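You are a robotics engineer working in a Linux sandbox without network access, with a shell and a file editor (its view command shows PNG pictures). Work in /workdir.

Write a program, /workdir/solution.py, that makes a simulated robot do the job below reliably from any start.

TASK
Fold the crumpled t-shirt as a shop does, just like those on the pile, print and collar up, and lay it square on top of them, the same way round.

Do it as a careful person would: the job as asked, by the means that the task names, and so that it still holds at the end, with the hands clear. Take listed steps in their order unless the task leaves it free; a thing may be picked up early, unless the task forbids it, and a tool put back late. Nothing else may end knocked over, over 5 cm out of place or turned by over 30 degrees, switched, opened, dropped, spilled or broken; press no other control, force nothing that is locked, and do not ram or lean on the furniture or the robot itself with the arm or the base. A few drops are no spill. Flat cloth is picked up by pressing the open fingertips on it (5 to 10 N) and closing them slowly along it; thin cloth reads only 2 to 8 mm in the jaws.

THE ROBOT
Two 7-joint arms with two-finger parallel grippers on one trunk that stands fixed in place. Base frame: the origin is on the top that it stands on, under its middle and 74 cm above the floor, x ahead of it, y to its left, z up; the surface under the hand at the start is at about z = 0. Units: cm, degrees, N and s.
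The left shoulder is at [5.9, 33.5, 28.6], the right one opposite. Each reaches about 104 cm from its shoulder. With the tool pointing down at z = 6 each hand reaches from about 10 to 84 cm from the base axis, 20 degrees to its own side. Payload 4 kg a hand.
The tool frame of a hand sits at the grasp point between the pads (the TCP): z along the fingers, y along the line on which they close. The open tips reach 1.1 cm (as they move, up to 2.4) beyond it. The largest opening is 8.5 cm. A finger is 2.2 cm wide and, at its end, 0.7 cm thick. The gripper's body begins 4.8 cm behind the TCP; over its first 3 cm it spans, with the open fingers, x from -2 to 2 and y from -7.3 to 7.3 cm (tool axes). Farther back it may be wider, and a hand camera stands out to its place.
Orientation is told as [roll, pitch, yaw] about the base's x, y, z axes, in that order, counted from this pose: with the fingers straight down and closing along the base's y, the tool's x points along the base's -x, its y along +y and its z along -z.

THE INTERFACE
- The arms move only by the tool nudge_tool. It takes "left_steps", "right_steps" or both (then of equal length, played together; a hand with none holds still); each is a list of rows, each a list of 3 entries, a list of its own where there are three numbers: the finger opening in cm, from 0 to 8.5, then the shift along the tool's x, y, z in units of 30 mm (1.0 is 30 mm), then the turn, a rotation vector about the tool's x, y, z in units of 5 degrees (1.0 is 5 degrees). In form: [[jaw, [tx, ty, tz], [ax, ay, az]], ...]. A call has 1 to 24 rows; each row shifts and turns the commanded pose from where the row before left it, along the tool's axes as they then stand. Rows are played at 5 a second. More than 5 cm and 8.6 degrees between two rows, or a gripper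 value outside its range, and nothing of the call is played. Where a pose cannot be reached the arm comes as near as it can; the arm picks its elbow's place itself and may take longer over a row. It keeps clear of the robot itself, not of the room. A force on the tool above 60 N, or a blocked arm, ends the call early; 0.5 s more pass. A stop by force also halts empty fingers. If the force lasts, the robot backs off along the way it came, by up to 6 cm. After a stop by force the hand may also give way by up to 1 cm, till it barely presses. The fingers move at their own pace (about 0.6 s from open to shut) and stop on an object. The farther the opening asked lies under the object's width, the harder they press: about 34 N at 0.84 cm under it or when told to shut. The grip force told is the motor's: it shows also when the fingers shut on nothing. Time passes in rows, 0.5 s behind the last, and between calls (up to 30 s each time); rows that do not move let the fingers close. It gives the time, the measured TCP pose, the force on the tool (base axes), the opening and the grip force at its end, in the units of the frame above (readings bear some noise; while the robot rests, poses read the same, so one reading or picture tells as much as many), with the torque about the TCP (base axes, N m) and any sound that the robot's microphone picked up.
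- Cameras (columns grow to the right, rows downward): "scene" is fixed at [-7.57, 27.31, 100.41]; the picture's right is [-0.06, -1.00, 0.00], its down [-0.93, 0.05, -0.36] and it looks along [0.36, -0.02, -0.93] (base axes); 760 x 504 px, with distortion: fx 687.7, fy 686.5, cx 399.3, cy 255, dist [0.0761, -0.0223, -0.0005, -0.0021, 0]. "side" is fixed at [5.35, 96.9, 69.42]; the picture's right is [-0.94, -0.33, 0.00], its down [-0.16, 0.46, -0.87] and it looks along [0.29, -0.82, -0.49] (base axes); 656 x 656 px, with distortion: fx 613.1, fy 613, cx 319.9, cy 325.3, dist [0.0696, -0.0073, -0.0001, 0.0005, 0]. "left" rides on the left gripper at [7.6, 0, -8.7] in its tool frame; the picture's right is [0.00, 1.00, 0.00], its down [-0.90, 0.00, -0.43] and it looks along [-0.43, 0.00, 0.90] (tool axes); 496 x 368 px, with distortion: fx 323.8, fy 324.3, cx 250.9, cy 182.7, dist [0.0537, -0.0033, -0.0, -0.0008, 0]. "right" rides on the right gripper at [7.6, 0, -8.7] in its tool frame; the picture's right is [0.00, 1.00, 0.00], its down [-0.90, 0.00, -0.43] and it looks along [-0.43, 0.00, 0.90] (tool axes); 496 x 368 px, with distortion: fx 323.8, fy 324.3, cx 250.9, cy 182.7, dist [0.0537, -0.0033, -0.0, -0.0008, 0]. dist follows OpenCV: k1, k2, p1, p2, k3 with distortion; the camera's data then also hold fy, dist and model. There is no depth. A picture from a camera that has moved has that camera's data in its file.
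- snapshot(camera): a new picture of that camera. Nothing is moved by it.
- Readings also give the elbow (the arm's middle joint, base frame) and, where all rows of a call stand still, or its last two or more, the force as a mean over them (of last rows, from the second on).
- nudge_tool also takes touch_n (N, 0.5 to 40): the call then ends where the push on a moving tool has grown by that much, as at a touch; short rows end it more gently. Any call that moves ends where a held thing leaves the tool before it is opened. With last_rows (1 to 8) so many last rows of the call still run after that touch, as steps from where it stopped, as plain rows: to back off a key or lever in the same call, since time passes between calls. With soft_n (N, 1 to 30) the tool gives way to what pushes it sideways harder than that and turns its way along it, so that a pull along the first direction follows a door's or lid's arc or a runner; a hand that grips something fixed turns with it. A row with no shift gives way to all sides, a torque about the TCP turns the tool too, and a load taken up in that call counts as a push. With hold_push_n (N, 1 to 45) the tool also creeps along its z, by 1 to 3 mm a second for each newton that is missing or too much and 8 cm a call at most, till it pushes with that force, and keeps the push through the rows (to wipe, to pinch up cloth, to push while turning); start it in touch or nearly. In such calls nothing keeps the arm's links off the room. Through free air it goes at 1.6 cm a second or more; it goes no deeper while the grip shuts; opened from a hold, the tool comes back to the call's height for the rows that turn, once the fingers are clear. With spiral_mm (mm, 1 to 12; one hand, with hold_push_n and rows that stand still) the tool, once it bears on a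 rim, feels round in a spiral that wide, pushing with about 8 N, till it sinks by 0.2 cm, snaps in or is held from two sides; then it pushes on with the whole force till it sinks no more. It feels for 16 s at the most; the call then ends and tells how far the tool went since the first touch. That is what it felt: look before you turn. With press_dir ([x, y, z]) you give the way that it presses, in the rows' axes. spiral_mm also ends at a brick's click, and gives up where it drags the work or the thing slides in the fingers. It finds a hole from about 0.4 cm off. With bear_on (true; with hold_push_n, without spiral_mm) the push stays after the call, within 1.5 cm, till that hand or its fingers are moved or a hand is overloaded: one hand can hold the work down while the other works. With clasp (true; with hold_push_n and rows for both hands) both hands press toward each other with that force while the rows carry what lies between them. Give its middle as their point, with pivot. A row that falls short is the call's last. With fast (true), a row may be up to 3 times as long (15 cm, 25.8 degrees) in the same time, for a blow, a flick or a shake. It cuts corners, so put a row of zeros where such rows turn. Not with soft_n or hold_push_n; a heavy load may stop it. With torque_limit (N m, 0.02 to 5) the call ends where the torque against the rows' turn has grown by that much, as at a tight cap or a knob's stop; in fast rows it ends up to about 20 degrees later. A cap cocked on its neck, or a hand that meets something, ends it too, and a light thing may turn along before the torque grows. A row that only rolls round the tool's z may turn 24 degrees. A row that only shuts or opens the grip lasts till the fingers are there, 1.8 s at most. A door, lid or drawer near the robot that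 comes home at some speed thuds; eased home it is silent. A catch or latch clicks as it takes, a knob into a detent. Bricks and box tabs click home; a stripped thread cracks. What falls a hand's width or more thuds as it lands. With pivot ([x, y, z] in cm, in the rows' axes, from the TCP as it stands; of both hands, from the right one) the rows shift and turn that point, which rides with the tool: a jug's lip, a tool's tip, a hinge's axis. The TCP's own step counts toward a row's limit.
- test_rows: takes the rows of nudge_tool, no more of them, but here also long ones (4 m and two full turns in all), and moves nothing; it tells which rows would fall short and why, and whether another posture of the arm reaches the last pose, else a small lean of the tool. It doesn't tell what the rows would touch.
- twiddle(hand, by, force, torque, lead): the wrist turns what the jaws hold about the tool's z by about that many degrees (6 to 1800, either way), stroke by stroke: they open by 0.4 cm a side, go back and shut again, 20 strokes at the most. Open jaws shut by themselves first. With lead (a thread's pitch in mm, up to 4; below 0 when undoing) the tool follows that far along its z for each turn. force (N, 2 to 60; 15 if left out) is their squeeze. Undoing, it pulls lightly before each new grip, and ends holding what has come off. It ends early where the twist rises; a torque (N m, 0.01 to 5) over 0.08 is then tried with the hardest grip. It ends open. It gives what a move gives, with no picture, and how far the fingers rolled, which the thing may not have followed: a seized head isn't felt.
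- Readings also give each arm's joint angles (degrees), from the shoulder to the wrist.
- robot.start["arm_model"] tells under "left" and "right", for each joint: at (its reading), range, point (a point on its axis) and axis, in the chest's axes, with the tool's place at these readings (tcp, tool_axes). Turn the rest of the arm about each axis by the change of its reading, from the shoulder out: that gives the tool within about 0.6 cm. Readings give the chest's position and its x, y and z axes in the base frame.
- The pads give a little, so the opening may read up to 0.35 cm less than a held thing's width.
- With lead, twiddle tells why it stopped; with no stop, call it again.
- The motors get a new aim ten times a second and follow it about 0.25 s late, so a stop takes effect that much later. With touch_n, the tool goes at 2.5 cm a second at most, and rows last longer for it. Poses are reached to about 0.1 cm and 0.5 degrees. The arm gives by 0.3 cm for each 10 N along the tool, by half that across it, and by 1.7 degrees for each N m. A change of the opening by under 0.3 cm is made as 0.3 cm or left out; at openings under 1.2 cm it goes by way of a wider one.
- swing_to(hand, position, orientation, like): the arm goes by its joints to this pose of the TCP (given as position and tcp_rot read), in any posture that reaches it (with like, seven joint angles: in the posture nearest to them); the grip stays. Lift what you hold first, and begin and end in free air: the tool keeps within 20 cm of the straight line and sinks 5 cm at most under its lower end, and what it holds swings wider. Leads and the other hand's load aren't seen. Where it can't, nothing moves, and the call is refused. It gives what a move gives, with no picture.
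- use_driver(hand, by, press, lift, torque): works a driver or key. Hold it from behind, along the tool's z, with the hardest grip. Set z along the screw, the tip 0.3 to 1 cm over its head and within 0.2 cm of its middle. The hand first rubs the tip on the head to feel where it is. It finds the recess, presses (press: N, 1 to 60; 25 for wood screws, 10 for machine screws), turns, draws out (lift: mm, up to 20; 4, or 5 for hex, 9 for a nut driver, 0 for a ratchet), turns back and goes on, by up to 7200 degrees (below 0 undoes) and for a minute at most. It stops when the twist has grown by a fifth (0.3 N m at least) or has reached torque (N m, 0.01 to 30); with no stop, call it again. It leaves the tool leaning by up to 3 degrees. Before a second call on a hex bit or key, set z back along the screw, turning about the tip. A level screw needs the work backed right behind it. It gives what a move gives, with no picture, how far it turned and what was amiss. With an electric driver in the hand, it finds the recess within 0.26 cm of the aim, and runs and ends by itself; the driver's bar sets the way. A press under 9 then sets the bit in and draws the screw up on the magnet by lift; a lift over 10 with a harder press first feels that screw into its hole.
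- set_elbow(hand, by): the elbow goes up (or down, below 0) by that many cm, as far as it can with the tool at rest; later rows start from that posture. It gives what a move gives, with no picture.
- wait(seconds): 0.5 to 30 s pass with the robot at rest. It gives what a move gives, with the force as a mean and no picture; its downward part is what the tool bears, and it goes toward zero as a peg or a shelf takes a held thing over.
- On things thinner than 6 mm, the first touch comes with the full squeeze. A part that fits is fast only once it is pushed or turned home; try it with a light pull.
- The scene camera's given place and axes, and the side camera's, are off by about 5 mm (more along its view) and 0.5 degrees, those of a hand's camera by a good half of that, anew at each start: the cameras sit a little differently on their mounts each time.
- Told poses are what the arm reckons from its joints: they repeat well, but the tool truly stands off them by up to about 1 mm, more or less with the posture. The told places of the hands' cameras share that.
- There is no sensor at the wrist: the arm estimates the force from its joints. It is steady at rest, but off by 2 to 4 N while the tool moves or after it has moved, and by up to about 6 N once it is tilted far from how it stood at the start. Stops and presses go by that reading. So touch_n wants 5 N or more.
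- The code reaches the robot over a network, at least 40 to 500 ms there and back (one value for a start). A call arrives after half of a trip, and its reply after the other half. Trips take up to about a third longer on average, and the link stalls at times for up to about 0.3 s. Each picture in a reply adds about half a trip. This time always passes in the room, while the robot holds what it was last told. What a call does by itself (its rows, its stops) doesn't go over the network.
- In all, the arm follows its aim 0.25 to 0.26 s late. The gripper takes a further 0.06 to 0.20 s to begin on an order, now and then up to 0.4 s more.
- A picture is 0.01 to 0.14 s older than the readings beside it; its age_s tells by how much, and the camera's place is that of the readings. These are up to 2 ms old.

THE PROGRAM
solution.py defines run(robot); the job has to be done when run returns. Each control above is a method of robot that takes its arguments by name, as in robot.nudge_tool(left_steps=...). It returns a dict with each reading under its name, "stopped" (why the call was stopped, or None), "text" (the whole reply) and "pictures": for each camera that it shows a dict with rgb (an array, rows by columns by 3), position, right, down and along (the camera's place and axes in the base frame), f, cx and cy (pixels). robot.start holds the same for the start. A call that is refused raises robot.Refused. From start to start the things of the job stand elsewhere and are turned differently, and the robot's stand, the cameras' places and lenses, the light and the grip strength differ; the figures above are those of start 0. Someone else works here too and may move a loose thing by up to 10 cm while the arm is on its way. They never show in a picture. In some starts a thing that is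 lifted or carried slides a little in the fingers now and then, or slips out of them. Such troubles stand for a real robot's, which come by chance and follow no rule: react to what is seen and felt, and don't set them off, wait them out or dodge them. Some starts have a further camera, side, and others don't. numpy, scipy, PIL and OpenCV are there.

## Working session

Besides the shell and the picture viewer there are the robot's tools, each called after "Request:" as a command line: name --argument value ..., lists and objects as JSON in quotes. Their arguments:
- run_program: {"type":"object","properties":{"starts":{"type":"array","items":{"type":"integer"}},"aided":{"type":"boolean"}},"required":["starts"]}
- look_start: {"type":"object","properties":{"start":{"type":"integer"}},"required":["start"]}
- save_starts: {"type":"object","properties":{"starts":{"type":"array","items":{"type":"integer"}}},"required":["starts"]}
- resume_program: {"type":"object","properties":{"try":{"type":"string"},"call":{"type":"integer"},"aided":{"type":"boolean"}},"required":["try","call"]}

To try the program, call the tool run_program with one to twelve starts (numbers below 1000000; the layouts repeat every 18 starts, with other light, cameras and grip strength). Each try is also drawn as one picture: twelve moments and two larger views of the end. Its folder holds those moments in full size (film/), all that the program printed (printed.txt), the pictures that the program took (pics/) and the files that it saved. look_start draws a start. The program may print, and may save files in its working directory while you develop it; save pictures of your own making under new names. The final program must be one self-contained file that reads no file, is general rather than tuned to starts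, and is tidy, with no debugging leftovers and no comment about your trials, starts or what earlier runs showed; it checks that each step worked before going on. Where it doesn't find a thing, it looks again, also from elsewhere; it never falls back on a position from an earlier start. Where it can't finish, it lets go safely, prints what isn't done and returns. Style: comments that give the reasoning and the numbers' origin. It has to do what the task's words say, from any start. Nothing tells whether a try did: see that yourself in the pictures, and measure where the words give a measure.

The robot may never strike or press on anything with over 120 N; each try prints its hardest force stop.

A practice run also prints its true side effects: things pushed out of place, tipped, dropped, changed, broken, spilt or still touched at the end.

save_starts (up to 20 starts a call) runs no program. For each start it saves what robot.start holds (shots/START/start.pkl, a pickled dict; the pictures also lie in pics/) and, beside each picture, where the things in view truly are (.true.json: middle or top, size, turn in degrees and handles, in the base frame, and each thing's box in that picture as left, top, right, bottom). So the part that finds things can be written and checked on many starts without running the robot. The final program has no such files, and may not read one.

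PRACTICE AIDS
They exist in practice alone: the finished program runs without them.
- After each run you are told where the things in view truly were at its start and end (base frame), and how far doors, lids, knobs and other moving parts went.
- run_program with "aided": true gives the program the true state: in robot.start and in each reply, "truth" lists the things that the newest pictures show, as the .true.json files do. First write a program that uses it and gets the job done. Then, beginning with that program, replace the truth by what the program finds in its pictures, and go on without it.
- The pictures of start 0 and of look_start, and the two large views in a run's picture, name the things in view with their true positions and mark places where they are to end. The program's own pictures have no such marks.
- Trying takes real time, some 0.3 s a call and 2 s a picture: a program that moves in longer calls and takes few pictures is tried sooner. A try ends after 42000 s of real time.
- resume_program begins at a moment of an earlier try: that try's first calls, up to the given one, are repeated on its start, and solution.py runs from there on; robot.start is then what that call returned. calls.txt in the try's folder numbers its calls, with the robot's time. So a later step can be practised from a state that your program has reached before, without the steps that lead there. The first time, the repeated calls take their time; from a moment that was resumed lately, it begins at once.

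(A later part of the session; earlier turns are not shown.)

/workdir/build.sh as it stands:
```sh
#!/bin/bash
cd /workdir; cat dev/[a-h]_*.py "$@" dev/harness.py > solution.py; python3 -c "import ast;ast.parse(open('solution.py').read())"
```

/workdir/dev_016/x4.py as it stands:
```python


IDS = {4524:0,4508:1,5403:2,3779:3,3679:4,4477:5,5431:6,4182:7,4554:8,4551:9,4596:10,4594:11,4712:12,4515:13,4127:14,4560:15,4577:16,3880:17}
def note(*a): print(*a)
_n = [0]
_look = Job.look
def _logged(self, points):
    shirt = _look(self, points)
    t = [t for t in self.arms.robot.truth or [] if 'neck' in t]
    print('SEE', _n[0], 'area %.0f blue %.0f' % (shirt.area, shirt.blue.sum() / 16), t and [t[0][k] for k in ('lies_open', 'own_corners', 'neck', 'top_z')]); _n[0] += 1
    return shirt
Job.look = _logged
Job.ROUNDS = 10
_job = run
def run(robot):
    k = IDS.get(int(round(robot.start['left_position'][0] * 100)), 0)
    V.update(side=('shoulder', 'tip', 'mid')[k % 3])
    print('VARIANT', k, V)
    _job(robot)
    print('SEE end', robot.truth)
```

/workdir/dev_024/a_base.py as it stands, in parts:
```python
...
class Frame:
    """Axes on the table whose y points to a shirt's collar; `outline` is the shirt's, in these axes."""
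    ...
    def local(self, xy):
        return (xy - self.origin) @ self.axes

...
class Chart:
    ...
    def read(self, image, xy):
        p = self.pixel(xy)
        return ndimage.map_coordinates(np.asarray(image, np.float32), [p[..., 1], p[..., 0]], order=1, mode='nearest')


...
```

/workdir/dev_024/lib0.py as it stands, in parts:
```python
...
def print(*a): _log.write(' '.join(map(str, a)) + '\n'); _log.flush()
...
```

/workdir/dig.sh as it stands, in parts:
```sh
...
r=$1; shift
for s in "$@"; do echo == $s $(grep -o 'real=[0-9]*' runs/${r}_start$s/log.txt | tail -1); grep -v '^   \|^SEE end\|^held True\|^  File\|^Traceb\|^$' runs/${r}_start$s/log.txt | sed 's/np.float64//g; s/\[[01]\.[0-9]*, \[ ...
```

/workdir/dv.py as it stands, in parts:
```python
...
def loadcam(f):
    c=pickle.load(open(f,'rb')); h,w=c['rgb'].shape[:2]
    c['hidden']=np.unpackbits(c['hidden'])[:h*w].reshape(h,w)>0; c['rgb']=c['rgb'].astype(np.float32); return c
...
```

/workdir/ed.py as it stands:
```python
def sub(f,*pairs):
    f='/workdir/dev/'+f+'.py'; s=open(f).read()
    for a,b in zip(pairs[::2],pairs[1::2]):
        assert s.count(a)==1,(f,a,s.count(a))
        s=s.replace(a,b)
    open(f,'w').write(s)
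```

```bash
cd /workdir && python3 - <<'EOF'
from ed import sub
sub('d_arms','round(drift / 10 + 0.1)','round(drift / 10 + 0.3)')
EOF
./build.sh dev/x4.py; export OMP_NUM_THREADS=1; python3 dry.py 1 | grep -A3 "LAY fold" | cut -c1-120; grep -A60 "LAY fold" /tmp/fk1/log.txt | grep -v truth | head -40 | cut -c1-150
```

```text
LAY fold cost 3.4 [48. -6.] 60 flip False ['left', 'right'] strain 1.8 slack 0.7
TIGHT 18 19 [21.7 -2.   2. ] [array([33.,  4.,  4.]), array([ 64., -15.,   4.])] 0.0
TIGHT 0 1 [21.7 -2.   2. ] [array([33.,  4.,  4.]), array([ 64., -15.,   4.])] 2.4
TIGHT 0 3 [21.8 -2.   1. ] [array([33.,  5.,  6.]), array([ 64., -14.,   6.])] 2.4
LAY fold cost 3.4 [48. -6.] 60 flip False ['left', 'right'] strain 1.8 slack 0.7
   #42 swing_to {'hand': 'left', 'like': [76.0, 27.0, 0.0, 106.0, -10.0, 50.0, -64.0]} t=0.0 real=17 
        left [11.92, -7.65, 13.78] [-0.0, -8.0, 174.5] F [0.0, 0.0, 0.0] gap 8.5 30 q [76, 27, 0, 106, -10, 50, -64]
   #43 swing_to {'hand': 'right', 'like': [37.0, 38.0, 0.0, 86.0, -0.0, 57.0, -28.0]} t=0.0 real=17 
        right [47.34, -1.62, 13.8] [0.0, -0.0, -170.5] F [0.0, 0.0, 0.0] gap 2.4 30 q [37, 38, 0, 86, 0, 57, -28]
   #44 nudge_tool {'left_steps': 3, 'right_steps': 3} t=0.0 real=17 
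        left [11.92, -7.65, 2.78] [0.0, -8.0, 174.5] F [0.0, 0.0, 0.0] gap 3.5 30 q [75, 40, -2, 111, -12, 32, -60]
        right [47.34, -1.62, 2.8] [0.0, 0.0, -170.5] F [0.0, 0.0, 0.0] gap 3.5 30 q [37, 47, 0, 91, 0, 42, -28]
   #45 nudge_tool {'left_steps': 7, 'right_steps': 7, 'hold_push_n': 7} t=0.0 real=17 
        left [11.92, -7.65, 2.78] [0.0, -8.0, 174.5] F [0.0, 0.0, 0.0] gap 0.4 30 q [75, 40, -2, 111, -12, 32, -60]
        right [47.34, -1.62, 2.8] [0.0, 0.0, -170.5] F [0.0, 0.0, 0.0] gap 0.4 30 q [37, 47, 0, 91, 0, 42, -28]
   #46 nudge_tool {'left_steps': 17, 'right_steps': 17} t=0.0 real=17 
        left [16.54, -24.25, 36.79] [25.8, 12.5, 137.4] F [0.0, 0.0, 0.0] gap 0.4 30 q [63, 21, -11, 77, -14, 60, -23]
        right [46.55, -43.17, 37.06] [0.0, 0.0, 149.5] F [0.0, 0.0, 0.0] gap 0.4 30 q [-2, 15, 17, 78, -4, 88, -12]
   #47 swing_to {'hand': 'right', 'like': [-14.0, 14.0, 0.0, 78.0, -0.0, 88.0, -16.0]} t=0.0 real=17 
        right [46.55, -43.17, 37.06] [0.0, 0.0, 149.5] F [0.0, 0.0, 0.0] gap 0.4 30 q [-14, 14, 0, 78, 0, 88, -16]
TIGHT 18 19 [21.7 -2.   2. ] [array([33.,  4.,  4.]), array([ 64., -15.,   4.])] 0.0
   #48 nudge_tool {'left_steps': 19, 'right_steps': 19} t=0.0 real=17 
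        left [32.57, 4.01, 3.66] [19.1, 6.4, 135.6] F [0.0, 0.0, 0.0] gap 0.4 30 q [19, 39, -17, 121, -26, 21, 37]
        right [63.78, -15.3, 3.8] [0.0, 0.0, 149.5] F [0.0, 0.0, 0.0] gap 0.4 30 q [16, 55, -3, 69, 3, 55, -49]
TIGHT 0 1 [21.7 -2.   2. ] [array([33.,  4.,  4.]), array([ 64., -15.,   4.])] 2.4
   #49 nudge_tool {'left_steps': 1, 'right_steps': 1} t=0.0 real=17 
        left [32.57, 4.01, 3.66] [19.1, 6.4, 135.6] F [0.0, 0.0, 0.0] gap 2.4 30 q [19, 39, -17, 121, -26, 21, 37]
        right [63.78, -15.3, 3.8] [0.0, 0.0, 149.5] F [0.0, 0.0, 0.0] gap 2.4 30 q [16, 55, -3, 69, 3, 55, -49]
TIGHT 0 3 [21.8 -2.   1. ] [array([33.,  5.,  6.]), array([ 64., -14.,   6.])] 2.4
   #50 nudge_tool {'left_steps': 3, 'right_steps': 3} t=0.0 real=17 
        left [33.38, 5.49, 13.18] [19.1, 6.4, 135.6] F [0.0, 0.0, 0.0] gap 2.4 30 q [19, 25, -14, 117, -23, 39, 32]
        right [64.29, -14.44, 13.3] [0.0, 0.0, 149.5] F [0.0, 0.0, 0.0] gap 2.4 30 q [16, 50, -3, 62, 3, 68, -50]
held True
   #51 swing_to {'hand': 'right', 'like': [42.0, 7.0, 0.0, 67.0, 17.0, 100.0, -68.0]} t=0.0 real=17 
        right [40.22, -14.12, 49.42] [0.0, 17.5, 150.0] F [0.0, 0.0, 0.0] gap 2.4 30 q [42, 7, 0, 67, 17, 100, -68]
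TIGHT 0 1 [18.6  0.3 18.4] [array([ 40., -14.,  49.])] 8.5
   #52 nudge_tool {'right_steps': 1} t=0.0 real=17 
        right [40.22, -14.12, 49.42] [0.0, 17.5, 150.0] F [0.0, 0.0, 0.0] gap 8.5 30 q [42, 7, 0, 67, 17, 100, -68]
   #53 snapshot {'camera': 'right'} t=None real=17 
SEE 4 area 1056 blue 251 [0.24, [[26.2, -15.4, 0.1], [19.6, -14.8, 0.1], [15.3, -14.5, 0.5], [34.5, -15.4, 0.1]], [15.2, -9.8, 0.1], 7.3]
FOLD? folded [1] flat [-1] skew 0.1 [[18.2, 22.4, 24.2, 22.4, 20.2, 15.9, 15.8, 15.9, 15.9, 15.9, 15.8, 15.8], [8.3, 8.3, 8.3, 8.3, 8.4, 8.4, 8.3, 8.3
TUCK ['left', 'right'] strain 0.9 slack 2.6
   #54 swing_to {'hand': 'left', 'like': [66.0, 31.0, 0.0, 98.0, 0.0, 51.0, -34.0]} t=0.0 real=18 
        left [24.87, -9.35, 13.8] [0.0, 0.0, 148.4] F [0.0, 0.0, 0.0] gap 2.4 30 q [66, 31, 0, 98, 0, 51, -34]
```

```bash
cd /workdir && python3 - <<'EOF'
from ed import sub
sub('d_arms','round(drift / 10 + 0.3)','round(drift / 10 + 0.4)')
EOF
./build.sh dev/x4.py; export OMP_NUM_THREADS=1; python3 dry.py 1 | grep -A3 "LAY fold" | cut -c1-120; DOWN=1 python3 dry.py 3 | cut -c1-120; rm -rf dev_026; cp -r dev dev_026
```

```text
LAY fold cost 3.4 [48. -6.] 60 flip False ['left', 'right'] strain 1.8 slack 0.7
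TIGHT 0 3 [21.8  0.3  1. ] [array([33.,  5.,  6.]), array([ 64., -14.,   6.])] 2.4
TIGHT 0 1 [18.6  0.3 18.4] [array([ 40., -14.,  49.])] 8.5
TUCK ['left', 'right'] strain 0.9 slack 2.6
LAYOUT 3
LAY tip cost 0.0 [45. 21.] 90 flip False ['right'] strain 0.1 slack 0.9
LAY pair cost 0.0 [48. 30.] 0 flip True ['left', 'right'] strain 0.0 slack 2.6
span 32.7 planned 40
  down 0 [-0. -0.  0.] 0 2.4
LAY flank cost 2.4 [54.  6.] 0 flip True ['left', 'right'] strain 1.6 slack 1.0
span 26.0 planned 30
  down 0 [-0. -0.  0.] 0 1.2
LAY fold cost 1.5 [51.  3.] 345 flip False ['left', 'right'] strain 1.3 slack 1.0
TIGHT 2 3 [20.4  0.1  5.2] [array([57., 20., 13.]), array([ 48., -15.,  13.])] 2.4
TUCK ['left', 'right'] strain 1.2 slack 1.4
TUCK ['left', 'right'] strain 1.1 slack 1.4
SLIDE right 11 [  0.   0. 105.] 11 [[45.0, 11.0, 75.0], [42.0, -5.0, 42.0], [48.0, -16.0, 34.0]]
CLIMB ['left', 'right'] strain 8.2 slack 0.4 [[[-5.0, 15.0], [18.0, 27.0]], [[6.0, -5.0], [0.0, -9.0]]]
== 3 18 s
```

Request:
run_program --starts '[36,37,40,41,43,44,46,49,50,51,52,53]' --aided true

```text
start 36: the program ran to its end; ended at 1099 s after 355 calls; force stops 0; side effects: none; picture: runs/026_start36/film.png
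truly, at the start (base frame, cm): teal t-shirt middle [16.8, 13.5, 2.6], its own corners (two of the hem, then the upper outer ends) [[18.7, 13.1, 0.1], [14.5, 18.3, 0.1], [11.8, 21.6, 0.5], [24.4, 7.2, 0.1]], the middle of its top edge [15.2, 24.9, 0.1], 24% lying open; folded teal t-shirt middle [20.2, -14.3, 5.2], turned -108.0 degrees; folded teal t-shirt middle [19.9, -14.6, 3.1], turned -107.0 degrees; folded teal t-shirt middle [20.3, -15.1, 1.0], turned -109.0 degrees
truly, at the end (base frame, cm): teal t-shirt middle [25.6, 26.4, 0.9], its own corners (two of the hem, then the upper outer ends) [[34.0, 47.4, 0.2], [29.1, 49.1, 0.3], [23.8, 17.1, 1.7], [30.0, 15.5, 0.1]], the middle of its top edge [19.5, 7.6, 0.2], 50% lying open; folded teal t-shirt middle [20.2, -14.3, 5.2], turned -108.0 degrees; folded teal t-shirt middle [19.9, -14.6, 3.1], turned -107.0 degrees; folded teal t-shirt middle [20.3, -15.1, 1.0], turned -109.0 degrees

start 37: the program ran to its end; ended at 385 s after 120 calls; force stops 0; side effects: none; picture: runs/026_start37/film.png
truly, at the start (base frame, cm): teal t-shirt middle [24.6, -16.5, 2.6], its own corners (two of the hem, then the upper outer ends) [[26.2, -15.4, 0.1], [19.6, -14.8, 0.1], [15.3, -14.5, 0.5], [34.5, -15.4, 0.1]], the middle of its top edge [15.2, -9.8, 0.1], 24% lying open; folded teal t-shirt middle [35.6, -44.8, 5.2], turned -79.0 degrees; folded teal t-shirt middle [35.1, -44.7, 3.1], turned -77.0 degrees; folded teal t-shirt middle [35.8, -45.2, 1.0], turned -80.0 degrees
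truly, at the end (base frame, cm): teal t-shirt middle [34.5, -44.9, 7.5], its own corners (two of the hem, then the upper outer ends) [[41.5, -36.9, 7.0], [41.7, -45.7, 7.3], [41.1, -46.5, 7.2], [37.2, -45.5, 8.1]], the middle of its top edge [45.8, -42.9, 6.4], 30% lying open; folded teal t-shirt middle [35.6, -44.8, 5.2], turned -79.0 degrees; folded teal t-shirt middle [35.1, -44.7, 3.1], turned -77.0 degrees; folded teal t-shirt middle [35.8, -45.2, 1.0], turned -80.0 degrees

start 40: the program ran to its end; ended at 747 s after 226 calls; force stops 0; side effects: none; picture: runs/026_start40/film.png
truly, at the start (base frame, cm): teal t-shirt middle [16.1, -12.0, 2.6], its own corners (two of the hem, then the upper outer ends) [[17.7, -12.9, 0.1], [15.2, -6.7, 0.1], [13.5, -2.9, 0.5], [21.6, -20.2, 0.1]], the middle of its top edge [17.7, -0.6, 0.1], 24% lying open; folded teal t-shirt middle [17.6, -52.3, 5.2], turned -105.0 degrees; folded teal t-shirt middle [17.4, -52.7, 3.1], turned -104.0 degrees; folded teal t-shirt middle [17.8, -53.2, 1.0], turned -107.0 degrees
truly, at the end (base frame, cm): teal t-shirt middle [15.9, -50.8, 7.4], its own corners (two of the hem, then the upper outer ends) [[25.4, -45.4, 6.6], [21.9, -52.5, 6.8], [21.8, -47.1, 7.0], [19.0, -50.0, 7.3]], the middle of its top edge [28.2, -52.5, 6.4], 28% lying open; folded teal t-shirt middle [18.2, -52.4, 5.2], turned -107.0 degrees; folded teal t-shirt middle [17.6, -52.7, 3.1], turned -106.0 degrees; folded teal t-shirt middle [17.9, -53.2, 1.0], turned -108.0 degrees

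start 41: the program ran to its end; ended at 394 s after 126 calls; force stops 0; side effects: none; picture: runs/026_start41/film.png
truly, at the start (base frame, cm): teal t-shirt middle [22.6, 16.6, 2.6], its own corners (two of the hem, then the upper outer ends) [[24.3, 15.9, 0.1], [21.1, 21.7, 0.1], [19.0, 25.4, 0.5], [29.0, 9.0, 0.1]], the middle of its top edge [22.9, 28.1, 0.1], 24% lying open; folded teal t-shirt middle [28.1, -26.5, 5.2], turned -98.0 degrees; folded teal t-shirt middle [27.9, -27.1, 3.1], turned -97.0 degrees; folded teal t-shirt middle [28.4, -27.9, 1.0], turned -100.0 degrees
truly, at the end (base frame, cm): teal t-shirt middle [26.0, -26.0, 7.4], its own corners (two of the hem, then the upper outer ends) [[33.5, -23.7, 7.3], [34.1, -29.1, 7.2], [27.4, -27.8, 8.7], [29.7, -24.6, 7.5]], the middle of its top edge [37.8, -27.4, 6.4], 29% lying open; folded teal t-shirt middle [28.1, -26.5, 5.2], turned -98.0 degrees; folded teal t-shirt middle [27.9, -27.1, 3.1], turned -97.0 degrees; folded teal t-shirt middle [28.4, -27.9, 1.0], turned -100.0 degrees

start 43: the program ran to its end; ended at 545 s after 172 calls; force stops 0; side effects: none; picture: runs/026_start43/film.png
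truly, at the start (base frame, cm): teal t-shirt middle [20.5, 18.7, 2.6], its own corners (two of the hem, then the upper outer ends) [[21.9, 17.4, 0.1], [21.1, 24.0, 0.1], [20.5, 28.2, 0.5], [23.6, 9.4, 0.1]], the middle of its top edge [25.1, 29.3, 0.1], 24% lying open; folded teal t-shirt middle [27.6, -14.1, 5.2], turned -124.0 degrees; folded teal t-shirt middle [27.3, -13.6, 3.1], turned -122.0 degrees; folded teal t-shirt middle [27.5, -14.4, 1.0], turned -125.0 degrees
truly, at the end (base frame, cm): teal t-shirt middle [27.1, -13.4, 7.4], its own corners (two of the hem, then the upper outer ends) [[37.2, -11.3, 7.0], [32.7, -18.9, 7.0], [36.6, -13.3, 6.9], [28.2, -16.8, 7.9]], the middle of its top edge [37.5, -18.8, 6.4], 29% lying open; folded teal t-shirt middle [27.7, -14.1, 5.2], turned -124.0 degrees; folded teal t-shirt middle [27.3, -13.6, 3.1], turned -122.0 degrees; folded teal t-shirt middle [27.4, -14.4, 1.0], turned -125.0 degrees

start 44: the program ran to its end; ended at 576 s after 198 calls; force stops 0; side effects: none; picture: runs/026_start44/film.png
truly, at the start (base frame, cm): teal t-shirt middle [20.0, -15.1, 2.6], its own corners (two of the hem, then the upper outer ends) [[21.9, -14.6, 0.1], [15.8, -11.8, 0.1], [12.0, -10.1, 0.5], [29.6, -17.3, 0.1]], the middle of its top edge [13.5, -5.6, 0.1], 24% lying open; folded teal t-shirt middle [40.9, -27.6, 5.2], turned -15.0 degrees; folded teal t-shirt middle [41.1, -28.1, 3.1], turned -14.0 degrees; folded teal t-shirt middle [41.9, -27.7, 1.0], turned -17.0 degrees
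truly, at the end (base frame, cm): teal t-shirt middle [40.7, -28.0, 7.5], its own corners (two of the hem, then the upper outer ends) [[39.4, -18.2, 6.7], [47.2, -22.2, 7.0], [41.9, -20.5, 7.9], [38.6, -22.8, 7.2]], the middle of its top edge [42.5, -16.8, 6.4], 28% lying open; folded teal t-shirt middle [40.9, -27.6, 5.2], turned -15.0 degrees; folded teal t-shirt middle [41.1, -28.1, 3.1], turned -14.0 degrees; folded teal t-shirt middle [41.9, -27.7, 1.0], turned -17.0 degrees

start 46: the program ran to its end; ended at 465 s after 135 calls; force stops 0; side effects: none; picture: runs/026_start46/film.png
truly, at the start (base frame, cm): teal t-shirt middle [18.5, -18.8, 2.6], its own corners (two of the hem, then the upper outer ends) [[20.4, -18.8, 0.1], [15.2, -14.6, 0.1], [11.8, -12.0, 0.5], [27.3, -23.3, 0.1]], the middle of its top edge [14.4, -8.1, 0.1], 24% lying open; folded teal t-shirt middle [36.2, -43.2, 5.2], turned -26.0 degrees; folded teal t-shirt middle [36.2, -43.3, 3.1], turned -25.0 degrees; folded teal t-shirt middle [36.9, -42.8, 1.0], turned -28.0 degrees
truly, at the end (base frame, cm): teal t-shirt middle [35.6, -43.8, 7.6], its own corners (two of the hem, then the upper outer ends) [[30.7, -37.2, 9.3], [44.5, -38.8, 6.7], [38.6, -40.2, 6.8], [34.4, -39.2, 9.2]], the middle of its top edge [39.1, -32.7, 6.4], 29% lying open; folded teal t-shirt middle [36.2, -43.6, 5.2], turned -27.0 degrees; folded teal t-shirt middle [36.6, -42.7, 3.1], turned -27.0 degrees; folded teal t-shirt middle [37.1, -42.6, 1.0], turned -29.0 degrees

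start 49: the program ran to its end; ended at 484 s after 154 calls; force stops 0; side effects: none; picture: runs/026_start49/film.png
truly, at the start (base frame, cm): teal t-shirt middle [23.8, -21.1, 2.6], its own corners (two of the hem, then the upper outer ends) [[25.1, -19.7, 0.1], [18.5, -20.8, 0.1], [14.3, -21.6, 0.5], [33.0, -17.6, 0.1]], the middle of its top edge [13.1, -17.0, 0.1], 24% lying open; folded teal t-shirt middle [38.2, -44.5, 5.2], turned -34.0 degrees; folded teal t-shirt middle [37.8, -44.2, 3.1], turned -33.0 degrees; folded teal t-shirt middle [38.7, -43.9, 1.0], turned -36.0 degrees
truly, at the end (base frame, cm): teal t-shirt middle [37.3, -44.7, 7.5], its own corners (two of the hem, then the upper outer ends) [[38.6, -36.2, 7.2], [47.4, -39.8, 6.5], [41.4, -44.3, 7.1], [41.8, -40.7, 6.7]], the middle of its top edge [43.9, -35.6, 6.4], 28% lying open; folded teal t-shirt middle [38.2, -44.5, 5.2], turned -34.0 degrees; folded teal t-shirt middle [37.8, -44.2, 3.1], turned -33.0 degrees; folded teal t-shirt middle [38.7, -43.9, 1.0], turned -36.0 degrees

start 50: the program ran to its end; ended at 554 s after 174 calls; force stops 0; side effects: none; picture: runs/026_start50/film.png
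truly, at the start (base frame, cm): teal t-shirt middle [11.9, 15.0, 2.6], its own corners (two of the hem, then the upper outer ends) [[10.0, 15.4, 0.1], [14.2, 10.2, 0.1], [16.8, 6.9, 0.5], [4.3, 21.4, 0.1]], the middle of its top edge [13.5, 3.6, 0.1], 24% lying open
truly, at the end (base frame, cm): teal t-shirt middle [3.4, 50.9, 7.9], its own corners (two of the hem, then the upper outer ends) [[-5.4, 46.0, 6.8], [-2.9, 53.8, 6.7], [-0.5, 47.4, 6.8], [-0.1, 52.0, 8.4]], the middle of its top edge [-7.6, 53.8, 6.4], 26% lying open; folded teal t-shirt middle [0.8, 52.1, 5.2], turned 74.0 degrees; folded teal t-shirt middle [1.2, 52.5, 3.1], turned 75.0 degrees; folded teal t-shirt middle [0.8, 53.0, 1.0], turned 72.0 degrees

start 51: the program ran to its end; ended at 1058 s after 366 calls; force stops 0; side effects: none; picture: runs/026_start51/film.png
truly, at the start (base frame, cm): teal t-shirt middle [22.7, -21.2, 2.6], its own corners (two of the hem, then the upper outer ends) [[24.6, -21.5, 0.1], [20.1, -16.6, 0.1], [17.2, -13.5, 0.5], [30.7, -27.0, 0.1]], the middle of its top edge [20.3, -10.0, 0.1], 24% lying open; folded teal t-shirt middle [15.6, -59.5, 5.2], turned -108.0 degrees; folded teal t-shirt middle [15.3, -59.7, 3.1], turned -107.0 degrees; folded teal t-shirt middle [15.7, -60.2, 1.0], turned -110.0 degrees
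truly, at the end (base frame, cm): teal t-shirt middle [39.9, 8.3, 1.1], its own corners (two of the hem, then the upper outer ends) [[42.8, -14.1, 0.2], [47.0, -12.9, 0.2], [38.3, 17.9, 2.2], [35.8, 16.5, 0.3]], the middle of its top edge [36.3, 26.3, 0.2], 45% lying open

start 52: the program ran to its end; ended at 618 s after 170 calls; force stops 0; side effects: none; picture: runs/026_start52/film.png
truly, at the start (base frame, cm): teal t-shirt middle [10.3, -16.1, 2.6], its own corners (two of the hem, then the upper outer ends) [[12.2, -15.8, 0.1], [6.5, -12.4, 0.1], [2.8, -10.3, 0.5], [19.6, -19.3, 0.1]], the middle of its top edge [4.8, -6.0, 0.1], 24% lying open; folded teal t-shirt middle [38.2, -35.4, 5.2], turned -12.0 degrees; folded teal t-shirt middle [38.4, -35.9, 3.1], turned -11.0 degrees; folded teal t-shirt middle [39.1, -35.4, 1.0], turned -14.0 degrees
truly, at the end (base frame, cm): teal t-shirt middle [37.6, -36.6, 7.4], its own corners (two of the hem, then the upper outer ends) [[35.3, -29.2, 6.8], [43.0, -31.0, 6.7], [41.1, -31.3, 8.5], [32.2, -29.4, 7.3]], the middle of its top edge [37.2, -24.0, 6.4], 31% lying open; folded teal t-shirt middle [39.0, -35.6, 5.2], turned -11.0 degrees; folded teal t-shirt middle [38.8, -36.0, 3.1], turned -11.0 degrees; folded teal t-shirt middle [39.2, -35.4, 1.0], turned -14.0 degrees

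start 53: the program ran to its end; ended at 388 s after 131 calls; force stops 0; side effects: none; picture: runs/026_start53/film.png
truly, at the start (base frame, cm): teal t-shirt middle [15.7, 9.0, 2.6], its own corners (two of the hem, then the upper outer ends) [[17.4, 8.0, 0.1], [15.0, 14.3, 0.1], [13.5, 18.2, 0.5], [21.0, 0.6, 0.1]], the middle of its top edge [17.6, 20.3, 0.1], 24% lying open; folded teal t-shirt middle [25.5, -15.4, 5.2], turned -65.0 degrees; folded teal t-shirt middle [25.4, -15.9, 3.1], turned -64.0 degrees; folded teal t-shirt middle [26.2, -16.1, 1.0], turned -67.0 degrees
truly, at the end (base frame, cm): teal t-shirt middle [24.4, -15.5, 7.5], its own corners (two of the hem, then the upper outer ends) [[30.6, -6.9, 7.0], [33.2, -16.0, 7.0], [31.1, -17.4, 8.2], [25.6, -14.5, 6.7]], the middle of its top edge [33.8, -8.8, 6.4], 29% lying open; folded teal t-shirt middle [25.5, -15.4, 5.2], turned -65.0 degrees; folded teal t-shirt middle [25.4, -15.9, 3.1], turned -64.0 degrees; folded teal t-shirt middle [26.2, -16.1, 1.0], turned -67.0 degrees
```

```bash
cd /workdir; for s in 36 37 40 41 43 44 46 49 50 51 52 53; do echo "== $s $(grep -o 'real=[0-9]*' runs/026_start$s/log.txt | tail -1)"; grep "^LAY\|^TUCK\|^SLIDE\|^CLIMB\|^PACKET\|^TROUBLE\|^ON PILE\|^FAULT\|^Not done\|^held False" runs/026_start$s/log.txt | sed 's/np.float64//g' | awk '/^LAY /{printf "%s%s ", $2, ($0~/flip True/?"*":"")} /^TUCK/{printf "T "} /^SLIDE/{printf "slide "} /^CLIMB/{printf "climb "} /^PACKET/{sub(/\[\(.*/,""); printf "\n   {%s} ", $0} /^TROUBLE|^ON PILE|^FAULT|^Not done|^held False/{printf "<%s> ", $0} END{print ""}'; done; cat t_hem.py endview.py
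```

```text
== 36 real=8291
tip pair flank* fold T T 
   {PACKET [18.2 24. ] jut 1.0 fill 0.92 [ 1.5 -1. ] its collar is not in the middle of its edge } tip pair* flank* hem hem fold hem side hem flank fold flank fold fold shoulders side fold T <Not done: the shirt is not yet spread out, folded or on the pile (it would not lie well enough).> 
== 37 real=3508
tip pair* flank shoulders fold T T 
   {PACKET [17.7 23.2] jut 0.6 fill 0.94 [ 1. -1.] None } slide 
   {PACKET [17.8 23.3] jut 0.6 fill 0.94 [ 1.2 -0.8] None } climb <ON PILE [ 0.5 -0.3] turn 1.0 over [0.4 0.4] [ 0.4 -0.3]> <FAULT None> 
== 40 real=5914
tip pair* flank shoulders fold T fold T T 
   {PACKET [16.6 23.5] jut 1.1 fill 0.96 [ 0.6 -0.7] None } slide 
   {PACKET [16.4 24. ] jut 0.8 fill 0.95 [ 0.5 -0.3] it measures 16.4 by 24.0 cm } tip hem fold T T 
   {PACKET [17.  23.4] jut 0.6 fill 0.95 [-0.4 -0.8] None } slide 
   {PACKET [16.8 23.7] jut 0.8 fill 0.95 [-0.4 -0.6] None } climb <ON PILE [-0.8 -0.3] turn 3.0 over [0.9 0.9] [-0.6  0.2]> <FAULT None> 
== 41 real=3393
tip pair* flank shoulders fold T T 
   {PACKET [17.8 22.8] jut 1.0 fill 0.95 [ 0.1 -1. ] None } slide 
   {PACKET [17.6 22.7] jut 0.5 fill 0.96 [ 0.1 -0.8] None } climb <ON PILE [-0.1 -0.3] turn 0.0 over [0.4 0.2] [-0.3 -0.1]> <FAULT None> 
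== 43 real=4856
tip pair* flank shoulders fold T fold T fold T T 
   {PACKET [17.6 23. ] jut 1.2 fill 0.93 [ 0.6 -1.3] None } slide 
   {PACKET [17.5 23.1] jut 1.2 fill 0.93 [ 1.  -1.2] None } climb <ON PILE [0.6 0.9] turn 7.0 over [ 0.9 -0.8] [-0.8  1.2]> <FAULT None> 
== 44 real=4646
tip pair* hem* shoulders shoulders shoulders hem fold T T 
   {PACKET [17.2 23.3] jut 0.8 fill 0.94 [-0.6 -0.8] None } slide 
   {PACKET [16.8 23.1] jut 0.5 fill 0.94 [-0.5 -0.7] None } climb <ON PILE [-0.8  0.6] turn 1.0 over [-0.3 -0.6] [0.7 0.7]> <FAULT None> 
== 46 real=4499
tip pair* apex* hem* flank* fold T T 
   {PACKET [17.6 22.5] jut 0.9 fill 0.92 [-0.9 -1.2] None } slide 
   {PACKET [17.2 23.4] jut 1.0 fill 0.92 [-0.9 -0.6] None } climb <ON PILE [-0.5  0.6] turn 3.0 over [ 0.4 -0.6] [0.9 0.2]> <FAULT None> 
== 49 real=4425
tip pair side* flank shoulders hem fold T T 
   {PACKET [17.5 22.3] jut 0.9 fill 0.94 [ 0.2 -0.8] None } slide 
   {PACKET [17.4 22.3] jut 0.9 fill 0.94 [ 0.4 -0.4] None } climb <ON PILE [0.2 0.4] turn -2.0 over [ 0.2 -0.6] [-0.3 -0.1]> <FAULT None> 
== 50 real=4952
tip pair* shoulders fold T T 
   {PACKET [17.6 22.8] jut 0.7 fill 0.96 [ 0.1 -1.1] None } slide 
   {PACKET [17.6 23.2] jut 1.2 fill 0.95 [-0.1 -1. ] None } slide 
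   {PACKET [17.6 23.5] jut 0.9 fill 0.95 [ 0.2 -0.8] None } slide 
   {PACKET [17.7 23.5] jut 0.8 fill 0.95 [ 0.2 -0.7] None } slide 
   {PACKET [17.8 23.4] jut 0.8 fill 0.95 [ 0.2 -0.8] None } climb <ON PILE [ 0.8 -0.1] turn 3.0 over [-1.1  0.4] [ 0.4 -0.1]> <FAULT None> 
== 51 real=7776
tip pair side* hem side hem side hem shoulders side hem shoulders side shoulders hem pair* apex* hem* tip pair* flank shoulders fold T <Not done: the shirt is not yet spread out, folded or on the pile (it would not lie well enough).> 
== 52 real=5055
tip pair* <TROUBLE an arm did not get along its way: out of reach> tip tip pair* shoulders fold T T 
   {PACKET [16.9 24.3] jut 0.7 fill 0.94 [-0.7 -0.8] None } slide 
   {PACKET [16.5 23.4] jut 0.7 fill 0.96 [-0.5 -0.6] None } climb <ON PILE [-1.5 -0. ] turn 3.0 over [0.7 0.9] [-0.1  0.7]> <FAULT None> 
== 53 real=3682
tip pair* side* side fold T T 
   {PACKET [17.3 23.3] jut 0.9 fill 0.95 [-0.2 -0.9] None } slide 
   {PACKET [17.1 23.3] jut 0.7 fill 0.95 [-0.3 -0.8] None } climb <ON PILE [-0.5 -0.2] turn 6.0 over [-0.1  0.2] [0.9 0.2]> <FAULT None> 
from dv import *
import re,sys,ast
ims=[]
for f in sorted(sum((glob.glob(f'runs/{r}_start*/log.txt') for r in sys.argv[1:]),[])):
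    L=open(f).read().splitlines(); d=f[:-8]
    for i,l in enumerate(L):
        if not l.startswith('CLIMB'): continue
        see=[x for x in L[:i] if x.startswith('SEE')][-1]; T=ast.literal_eval(see[see.index('['):]); pk=[x for x in L[:i] if x.startswith('PACKET')][-1]
        j=next((j for j in range(i,len(L)) if L[j].startswith(('ON PILE','FAULT'))),None)
        if j is None: continue
        n=int(re.findall(r'#(\d+) snapshot','\n'.join(L[:j]))[-1]); c=loadcam(f'{d}/cam{n:03d}.pkl'); P=sorted([t for t in c['truth'] if 'folded' in t['name']],key=lambda t:-t['centre'][2]); t=[t for t in c['truth'] if 'neck' in t][0]
        F=Frame(np.array(P[0]['centre'][:2]),P[0]['yaw']+90)
        m=re.search(r'\[ *(\S+) +(\S+) *\] (-?\d+)$',pk); B=Frame(F.world((float(m[1]),float(m[2]))),F.collar+float(m[3]))
        print(d[5:],'berth',m[0],'before',B.local(np.array(T[1]+[T[2]])[:,:2]).round().astype(int).tolist(),'after',np.c_[F.local(np.array(t['own_corners']+[t['neck']])[:,:2]),np.array(t['own_corners']+[t['neck']])[:,2]].round().astype(int).tolist(),L[j][8:])
        ch=Chart(P[0]['centre'][:2],17,9,P[0]['yaw']); im=ch.warp(c,7.5,c['rgb'])[0]; im=(255*(im.clip(0,255)/255)**.75).astype(np.uint8).copy()
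        cv2.polylines(im,[ch.pixel(F.world(np.array([(-1,-1),(1,-1),(1,1),(-1,1)])*(9.45,11.45))).astype(np.int32)],True,(255,0,0),1); im=im[::-1].copy()
        for k,p in zip('hHsSn',t['own_corners']+[t['neck']]):
            u,v=ch.pixel(p[:2]); cv2.putText(im,k,(int(u)-4,ch.n-int(v)+4),0,.45,(255,255,0),1)
        cv2.putText(im,d[5:],(3,14),0,.45,(220,0,0),1); ims.append(im)
tile(ims,min(6,len(ims)),'view/a.png')
# endview.py RUN START...: last picture from above with the pile's shirts' true boxes
from dv import *
import sys
ims=[]
for s in sys.argv[2:]:
    c=loadcam(sorted(glob.glob(f'runs/{sys.argv[1]}_start{s}/cam*.pkl'))[-1]); P=sorted([t for t in c['truth'] if 'folded' in t['name']],key=lambda t:-t['centre'][2]); t=[t for t in c['truth'] if 'neck' in t][0]
    ch=Chart(P[0]['centre'][:2],18,20,P[0]['yaw']); im=ch.warp(c,7.5,c['rgb'])[0]; im=(255*(im.clip(0,255)/255)**.75).astype(np.uint8).copy()
    for p,col in zip(P,((255,0,0),(255,160,0),(255,255,0))):
        cv2.polylines(im,[ch.pixel(p['centre'][:2]+np.array([(-1,-1),(1,-1),(1,1),(-1,1)])*(9.45,11.45)@turn2(p['yaw']).T).astype(np.int32)],True,col,1)
    print(s,'corners',((np.array(t['corners'])[:,:2]-P[0]['centre'][:2])@turn2(P[0]['yaw'])).round(1).tolist(),'top',t['top_z'])
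    ims.append(im[::-1])
tile(ims,min(4,len(ims)),'view/a.png')
```

```bash
cd /workdir && sed -i 's/Chart(P\[0\]\[.centre.\]\[:2\],17,9,/Chart(P[0]["centre"][:2],16,12,/; s/min(6,len(ims))/min(5,len(ims))/' t_hem.py && python3 t_hem.py 026 | cut -c1-260
```

```text
026_start37 berth [-0.6 26.8] 5 before [[-8, -4], [0, -3], [0, 4], [0, -1], [-2, 11]] after [[-7, 7, 7], [2, 6, 7], [3, 5, 7], [1, 1, 8], [0, 10, 6]] [ 0.5 -0.3] turn 1.0 over [0.4 0.4] [ 0.4 -0.3]
026_start40 berth [-2.9 26.6] -10 before [[-6, -6], [1, -3], [-4, 1], [-3, 0], [-3, 10]] after [[-9, 5, 7], [-1, 4, 7], [-6, 2, 7], [-3, 0, 7], [-3, 10, 6]] [-0.8 -0.3] turn 3.0 over [0.9 0.9] [-0.6  0.2]
026_start41 berth [ 3.1 26.6] 2 before [[-3, -3], [2, -3], [1, 1], [-3, 2], [0, 11]] after [[-4, 5, 7], [2, 6, 7], [1, -1, 9], [-2, 1, 8], [0, 10, 6]] [-0.1 -0.3] turn 0.0 over [0.4 0.2] [-0.3 -0.1]
026_start43 berth [-0.1 27. ] -10 before [[-7, -6], [-2, -4], [-9, 3], [-1, 0], [-4, 10]] after [[-8, 6, 7], [1, 7, 7], [-6, 7, 7], [2, 2, 8], [-2, 11, 6]] [0.6 0.9] turn 7.0 over [ 0.9 -0.8] [-0.8  1.2]
026_start44 berth [-3.3 27.2] 3 before [[-4, -6], [1, -2], [-4, 5], [-5, 2], [-3, 11]] after [[-4, 9, 7], [5, 7, 7], [-1, 7, 8], [-3, 4, 7], [-1, 11, 6]] [-0.8  0.6] turn 1.0 over [-0.3 -0.6] [0.7 0.7]
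026_start46 berth [-0.2 25.8] -10 before [[-9, 4], [3, -3], [-1, 2], [-6, 3], [-4, 11]] after [[-8, 3, 9], [5, 8, 7], [1, 4, 7], [-4, 3, 9], [-2, 11, 6]] [-0.5  0.6] turn 3.0 over [ 0.4 -0.6] [0.9 0.2]
026_start49 berth [-0.5 26.7] -2 before [[-4, -3], [4, -4], [2, 1], [1, 3], [0, 10]] after [[-4, 7, 7], [5, 9, 6], [3, 2, 7], [1, 5, 7], [0, 11, 6]] [0.2 0.4] turn -2.0 over [ 0.2 -0.6] [-0.3 -0.1]
026_start50 berth [-1.4 26.4] 3 before [[-8, -5], [3, -2], [-3, 1], [0, 2], [0, 11]] after [[-8, 4, 7], [1, 4, 7], [-5, 0, 7], [0, 1, 8], [-1, 9, 6]] [ 0.8 -0.1] turn 3.0 over [-1.1  0.4] [ 0.4 -0.1]
026_start52 berth [-0.6 27.8] 9 before [[-5, -4], [1, -1], [0, 3], [-9, 3], [-3, 11]] after [[-5, 6, 7], [3, 5, 7], [1, 5, 8], [-8, 5, 7], [-4, 11, 6]] [-1.5 -0. ] turn 3.0 over [0.7 0.9] [-0.1  0.7]
026_start53 berth [-0.3 27. ] 6 before [[-4, -4], [1, -2], [3, 3], [-2, 0], [-2, 11]] after [[-6, 8, 7], [4, 7, 7], [4, 4, 8], [-1, 0, 7], [-2, 10, 6]] [-0.5 -0.2] turn 6.0 over [-0.1  0.2] [0.9 0.2]
```

View /workdir/view/a.png

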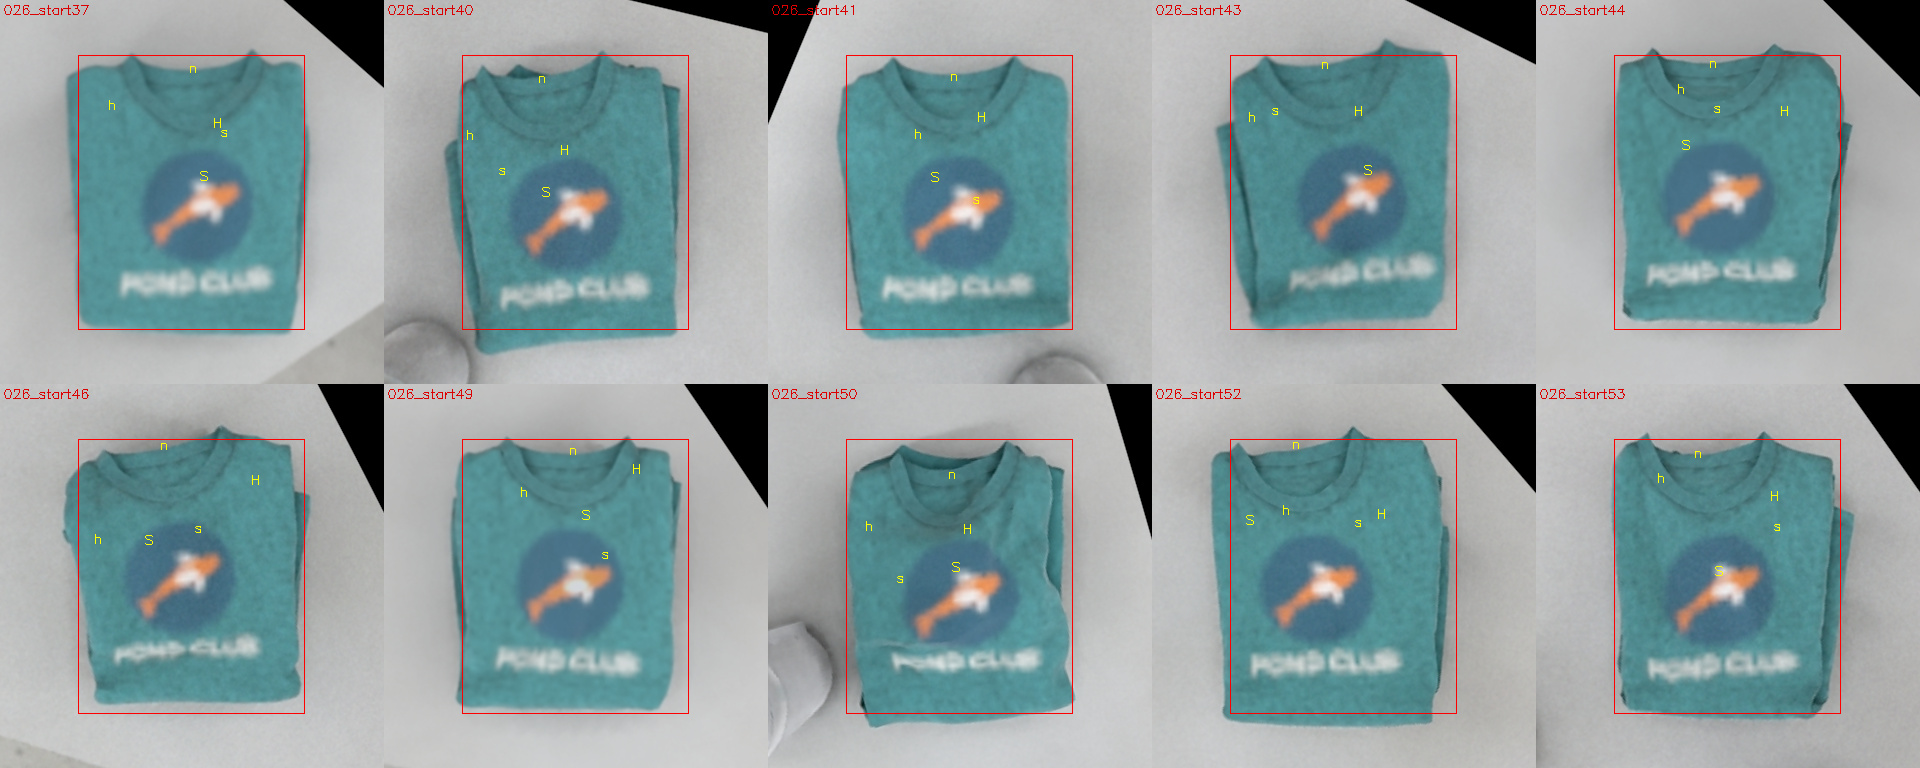

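```bash
cd /workdir && cat > t_end.py <<'EOF'
from dv import *
import sys,os
for d in sorted(sum((glob.glob(f'runs/{r}_start*') for r in sys.argv[1:]),[])):
    L=open(d+'/log.txt').read()
    if 'ON PILE' not in L: continue
    c=loadcam(sorted(glob.glob(f'{d}/cam*.pkl'))[-1]); P=sorted([t for t in c['truth'] if 'folded' in t['name']],key=lambda t:-t['centre'][2]); t=[t for t in c['truth'] if 'neck' in t]
    if not P or not t or t[0]['top_z']<7: continue
    t=t[0]; F=Frame(np.array(P[0]['centre'][:2]),P[0]['yaw']+90)
    if 'first' not in globals(): first=1; print(t); print(P[0])
    pk=[l for l in L.splitlines() if l.startswith('PACKET')][-1].replace('np.float64','')
    print(d[5:],'corners',F.local(np.array(t['corners'])[:,:2]).round(1).tolist(),'top',t['top_z'],'mid',F.local(np.array(t['centre'][:2])).round(1),pk[pk.index('[(')-0:pk.index(')]')+2].replace('(','').replace(')',''))
EOF
python3 t_end.py 023 024 026
```

```text
{'name': 'teal t-shirt', 'centre': [18.5, -14.7, 6.9], 'corners': [[21.1, 1.5, 0.2], [7.1, -9.5, 5.9], [23.8, -30.1, 0.9], [32.4, -25.5, 5.2]], 'top_z': 11.1, 'own_corners': [[18.9, 0.8, 0.1], [17.3, -3.8, 6.2], [22.5, -24.3, 7.0], [24.9, -19.0, 6.6]], 'lies_open': 0.31, 'neck': [27.7, -28.6, 4.6]}
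{'name': 'folded teal t-shirt', 'centre': [19.9, -14.2, 5.2], 'size': [18.9, 22.9, 2.1], 'yaw': -109.0, 'tilt': 0, 'foot_top_z': [4.2, 6.2]}
023_start0 corners [[-15.2, -4.0], [-0.3, -13.6], [13.8, 8.9], [6.6, 15.5]] top 11.1 mid [ 0.9 -1.2] [13.9, 13.9, 12.9, 25.4, 22.5]
023_start10 corners [[-9.6, 12.0], [-9.1, -10.9], [8.3, -10.4], [9.4, 11.4]] top 9.6 mid [-0.4 -0.3] [16.4, 16.9, 17.0, 18.7, 18.2]
023_start11 corners [[-8.5, 11.2], [-9.3, -9.7], [8.5, -10.4], [7.4, 11.7]] top 10.2 mid [ 0.3 -0.8] [16.1, 17.5, 17.8, 18.0, 18.2]
023_start15 corners [[-9.9, -10.8], [6.3, -11.3], [6.4, 11.2], [-9.4, 10.0]] top 9.7 mid [-0.5 -0.9] [15.4, 15.5, 18.5, 19.0, 18.2]
023_start6 corners [[-9.9, 10.4], [-9.9, -9.3], [8.1, -9.0], [7.4, 11.9]] top 9.6 mid [-1.2 -0.1] [16.6, 16.9, 17.8, 19.6, 18.3]
023_start9 corners [[-10.0, 9.1], [-7.8, -11.1], [7.6, -10.9], [7.5, 10.3]] top 9.8 mid [-0.4 -1. ] [16.2, 16.2, 16.6, 17.1, 16.3]
024_start18 corners [[-10.3, -10.3], [6.9, -10.2], [9.2, 8.0], [-10.2, 8.0]] top 9.8 mid [-1.  -1.6] [17.6, 17.9, 19.8, 19.7, 18.8]
024_start19 corners [[-8.2, -10.6], [8.9, -11.0], [8.1, 10.0], [-9.8, 8.5]] top 9.8 mid [-0.5 -1.7] [16.8, 16.8, 17.7, 17.6, 17.3]
024_start20 corners [[-11.0, 9.2], [-8.4, -12.4], [8.8, -11.0], [8.1, 10.3]] top 9.7 mid [-0.5 -1.4] [16.9, 18.0, 19.3, 19.3, 17.8]
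024_start31 corners [[-10.9, 8.5], [-9.3, -11.8], [7.5, -10.7], [6.2, 11.9]] top 9.6 mid [-1.  -1.2] [16.0, 16.3, 17.9, 19.1, 18.0]
024_start35 corners [[-8.0, 10.9], [-6.3, -10.1], [6.1, -12.4], [9.0, 9.9]] top 11.4 mid [ 0.1 -1.6] [17.7, 17.4, 16.7, 16.5, 16.1]
026_start37 corners [[-9.2, -10.5], [7.9, -11.5], [9.2, 10.3], [-10.3, 9.3]] top 9.7 mid [-0.1 -1.1] [16.8, 17.4, 17.8, 18.4, 17.9]
026_start40 corners [[-8.5, -12.8], [8.2, -11.9], [6.9, 10.0], [-8.0, 10.6]] top 9.7 mid [-0.9 -2.7] [16.3, 16.3, 16.9, 17.5, 16.6]
026_start41 corners [[-7.9, -12.2], [9.0, -10.9], [8.9, 8.9], [-9.8, 8.7]] top 9.7 mid [-0.2 -2.1] [17.1, 17.4, 18.0, 17.9, 17.5]
026_start43 corners [[-8.0, -11.6], [7.0, -10.9], [8.1, 11.4], [-9.4, 9.3]] top 10.0 mid [-0.2 -0.9] [16.7, 16.6, 17.5, 18.9, 17.1]
026_start44 corners [[-9.1, 10.4], [-8.8, -10.0], [7.5, -10.7], [8.2, 10.5]] top 9.6 mid [-0.1 -0.4] [16.3, 16.4, 17.3, 17.3, 16.4]
026_start46 corners [[-9.2, 9.8], [-8.0, -10.6], [9.1, -10.1], [8.5, 11.2]] top 10.4 mid [-0.4 -0.5] [16.7, 16.7, 17.6, 17.8, 16.8]
026_start49 corners [[-9.2, 9.7], [-9.6, -10.0], [7.9, -10.2], [8.1, 10.3]] top 9.8 mid [-0.6 -0.7] [16.0, 16.7, 18.7, 18.5, 17.3]
026_start50 corners [[-7.2, -12.9], [9.4, -10.6], [6.6, 9.6], [-8.9, 8.2]] top 11.1 mid [-0.4 -2.8] [16.7, 17.1, 18.6, 19.0, 17.9]
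026_start52 corners [[-10.9, 10.1], [-9.6, -11.4], [7.6, -11.7], [6.7, 11.4]] top 9.3 mid [-1.2 -1.2] [15.8, 16.0, 17.3, 17.5, 16.8]
026_start53 corners [[-9.9, 9.6], [-9.5, -10.1], [8.2, -10.4], [8.4, 9.9]] top 9.5 mid [-0.4 -1. ] [16.7, 16.7, 17.3, 17.5, 16.9]
```

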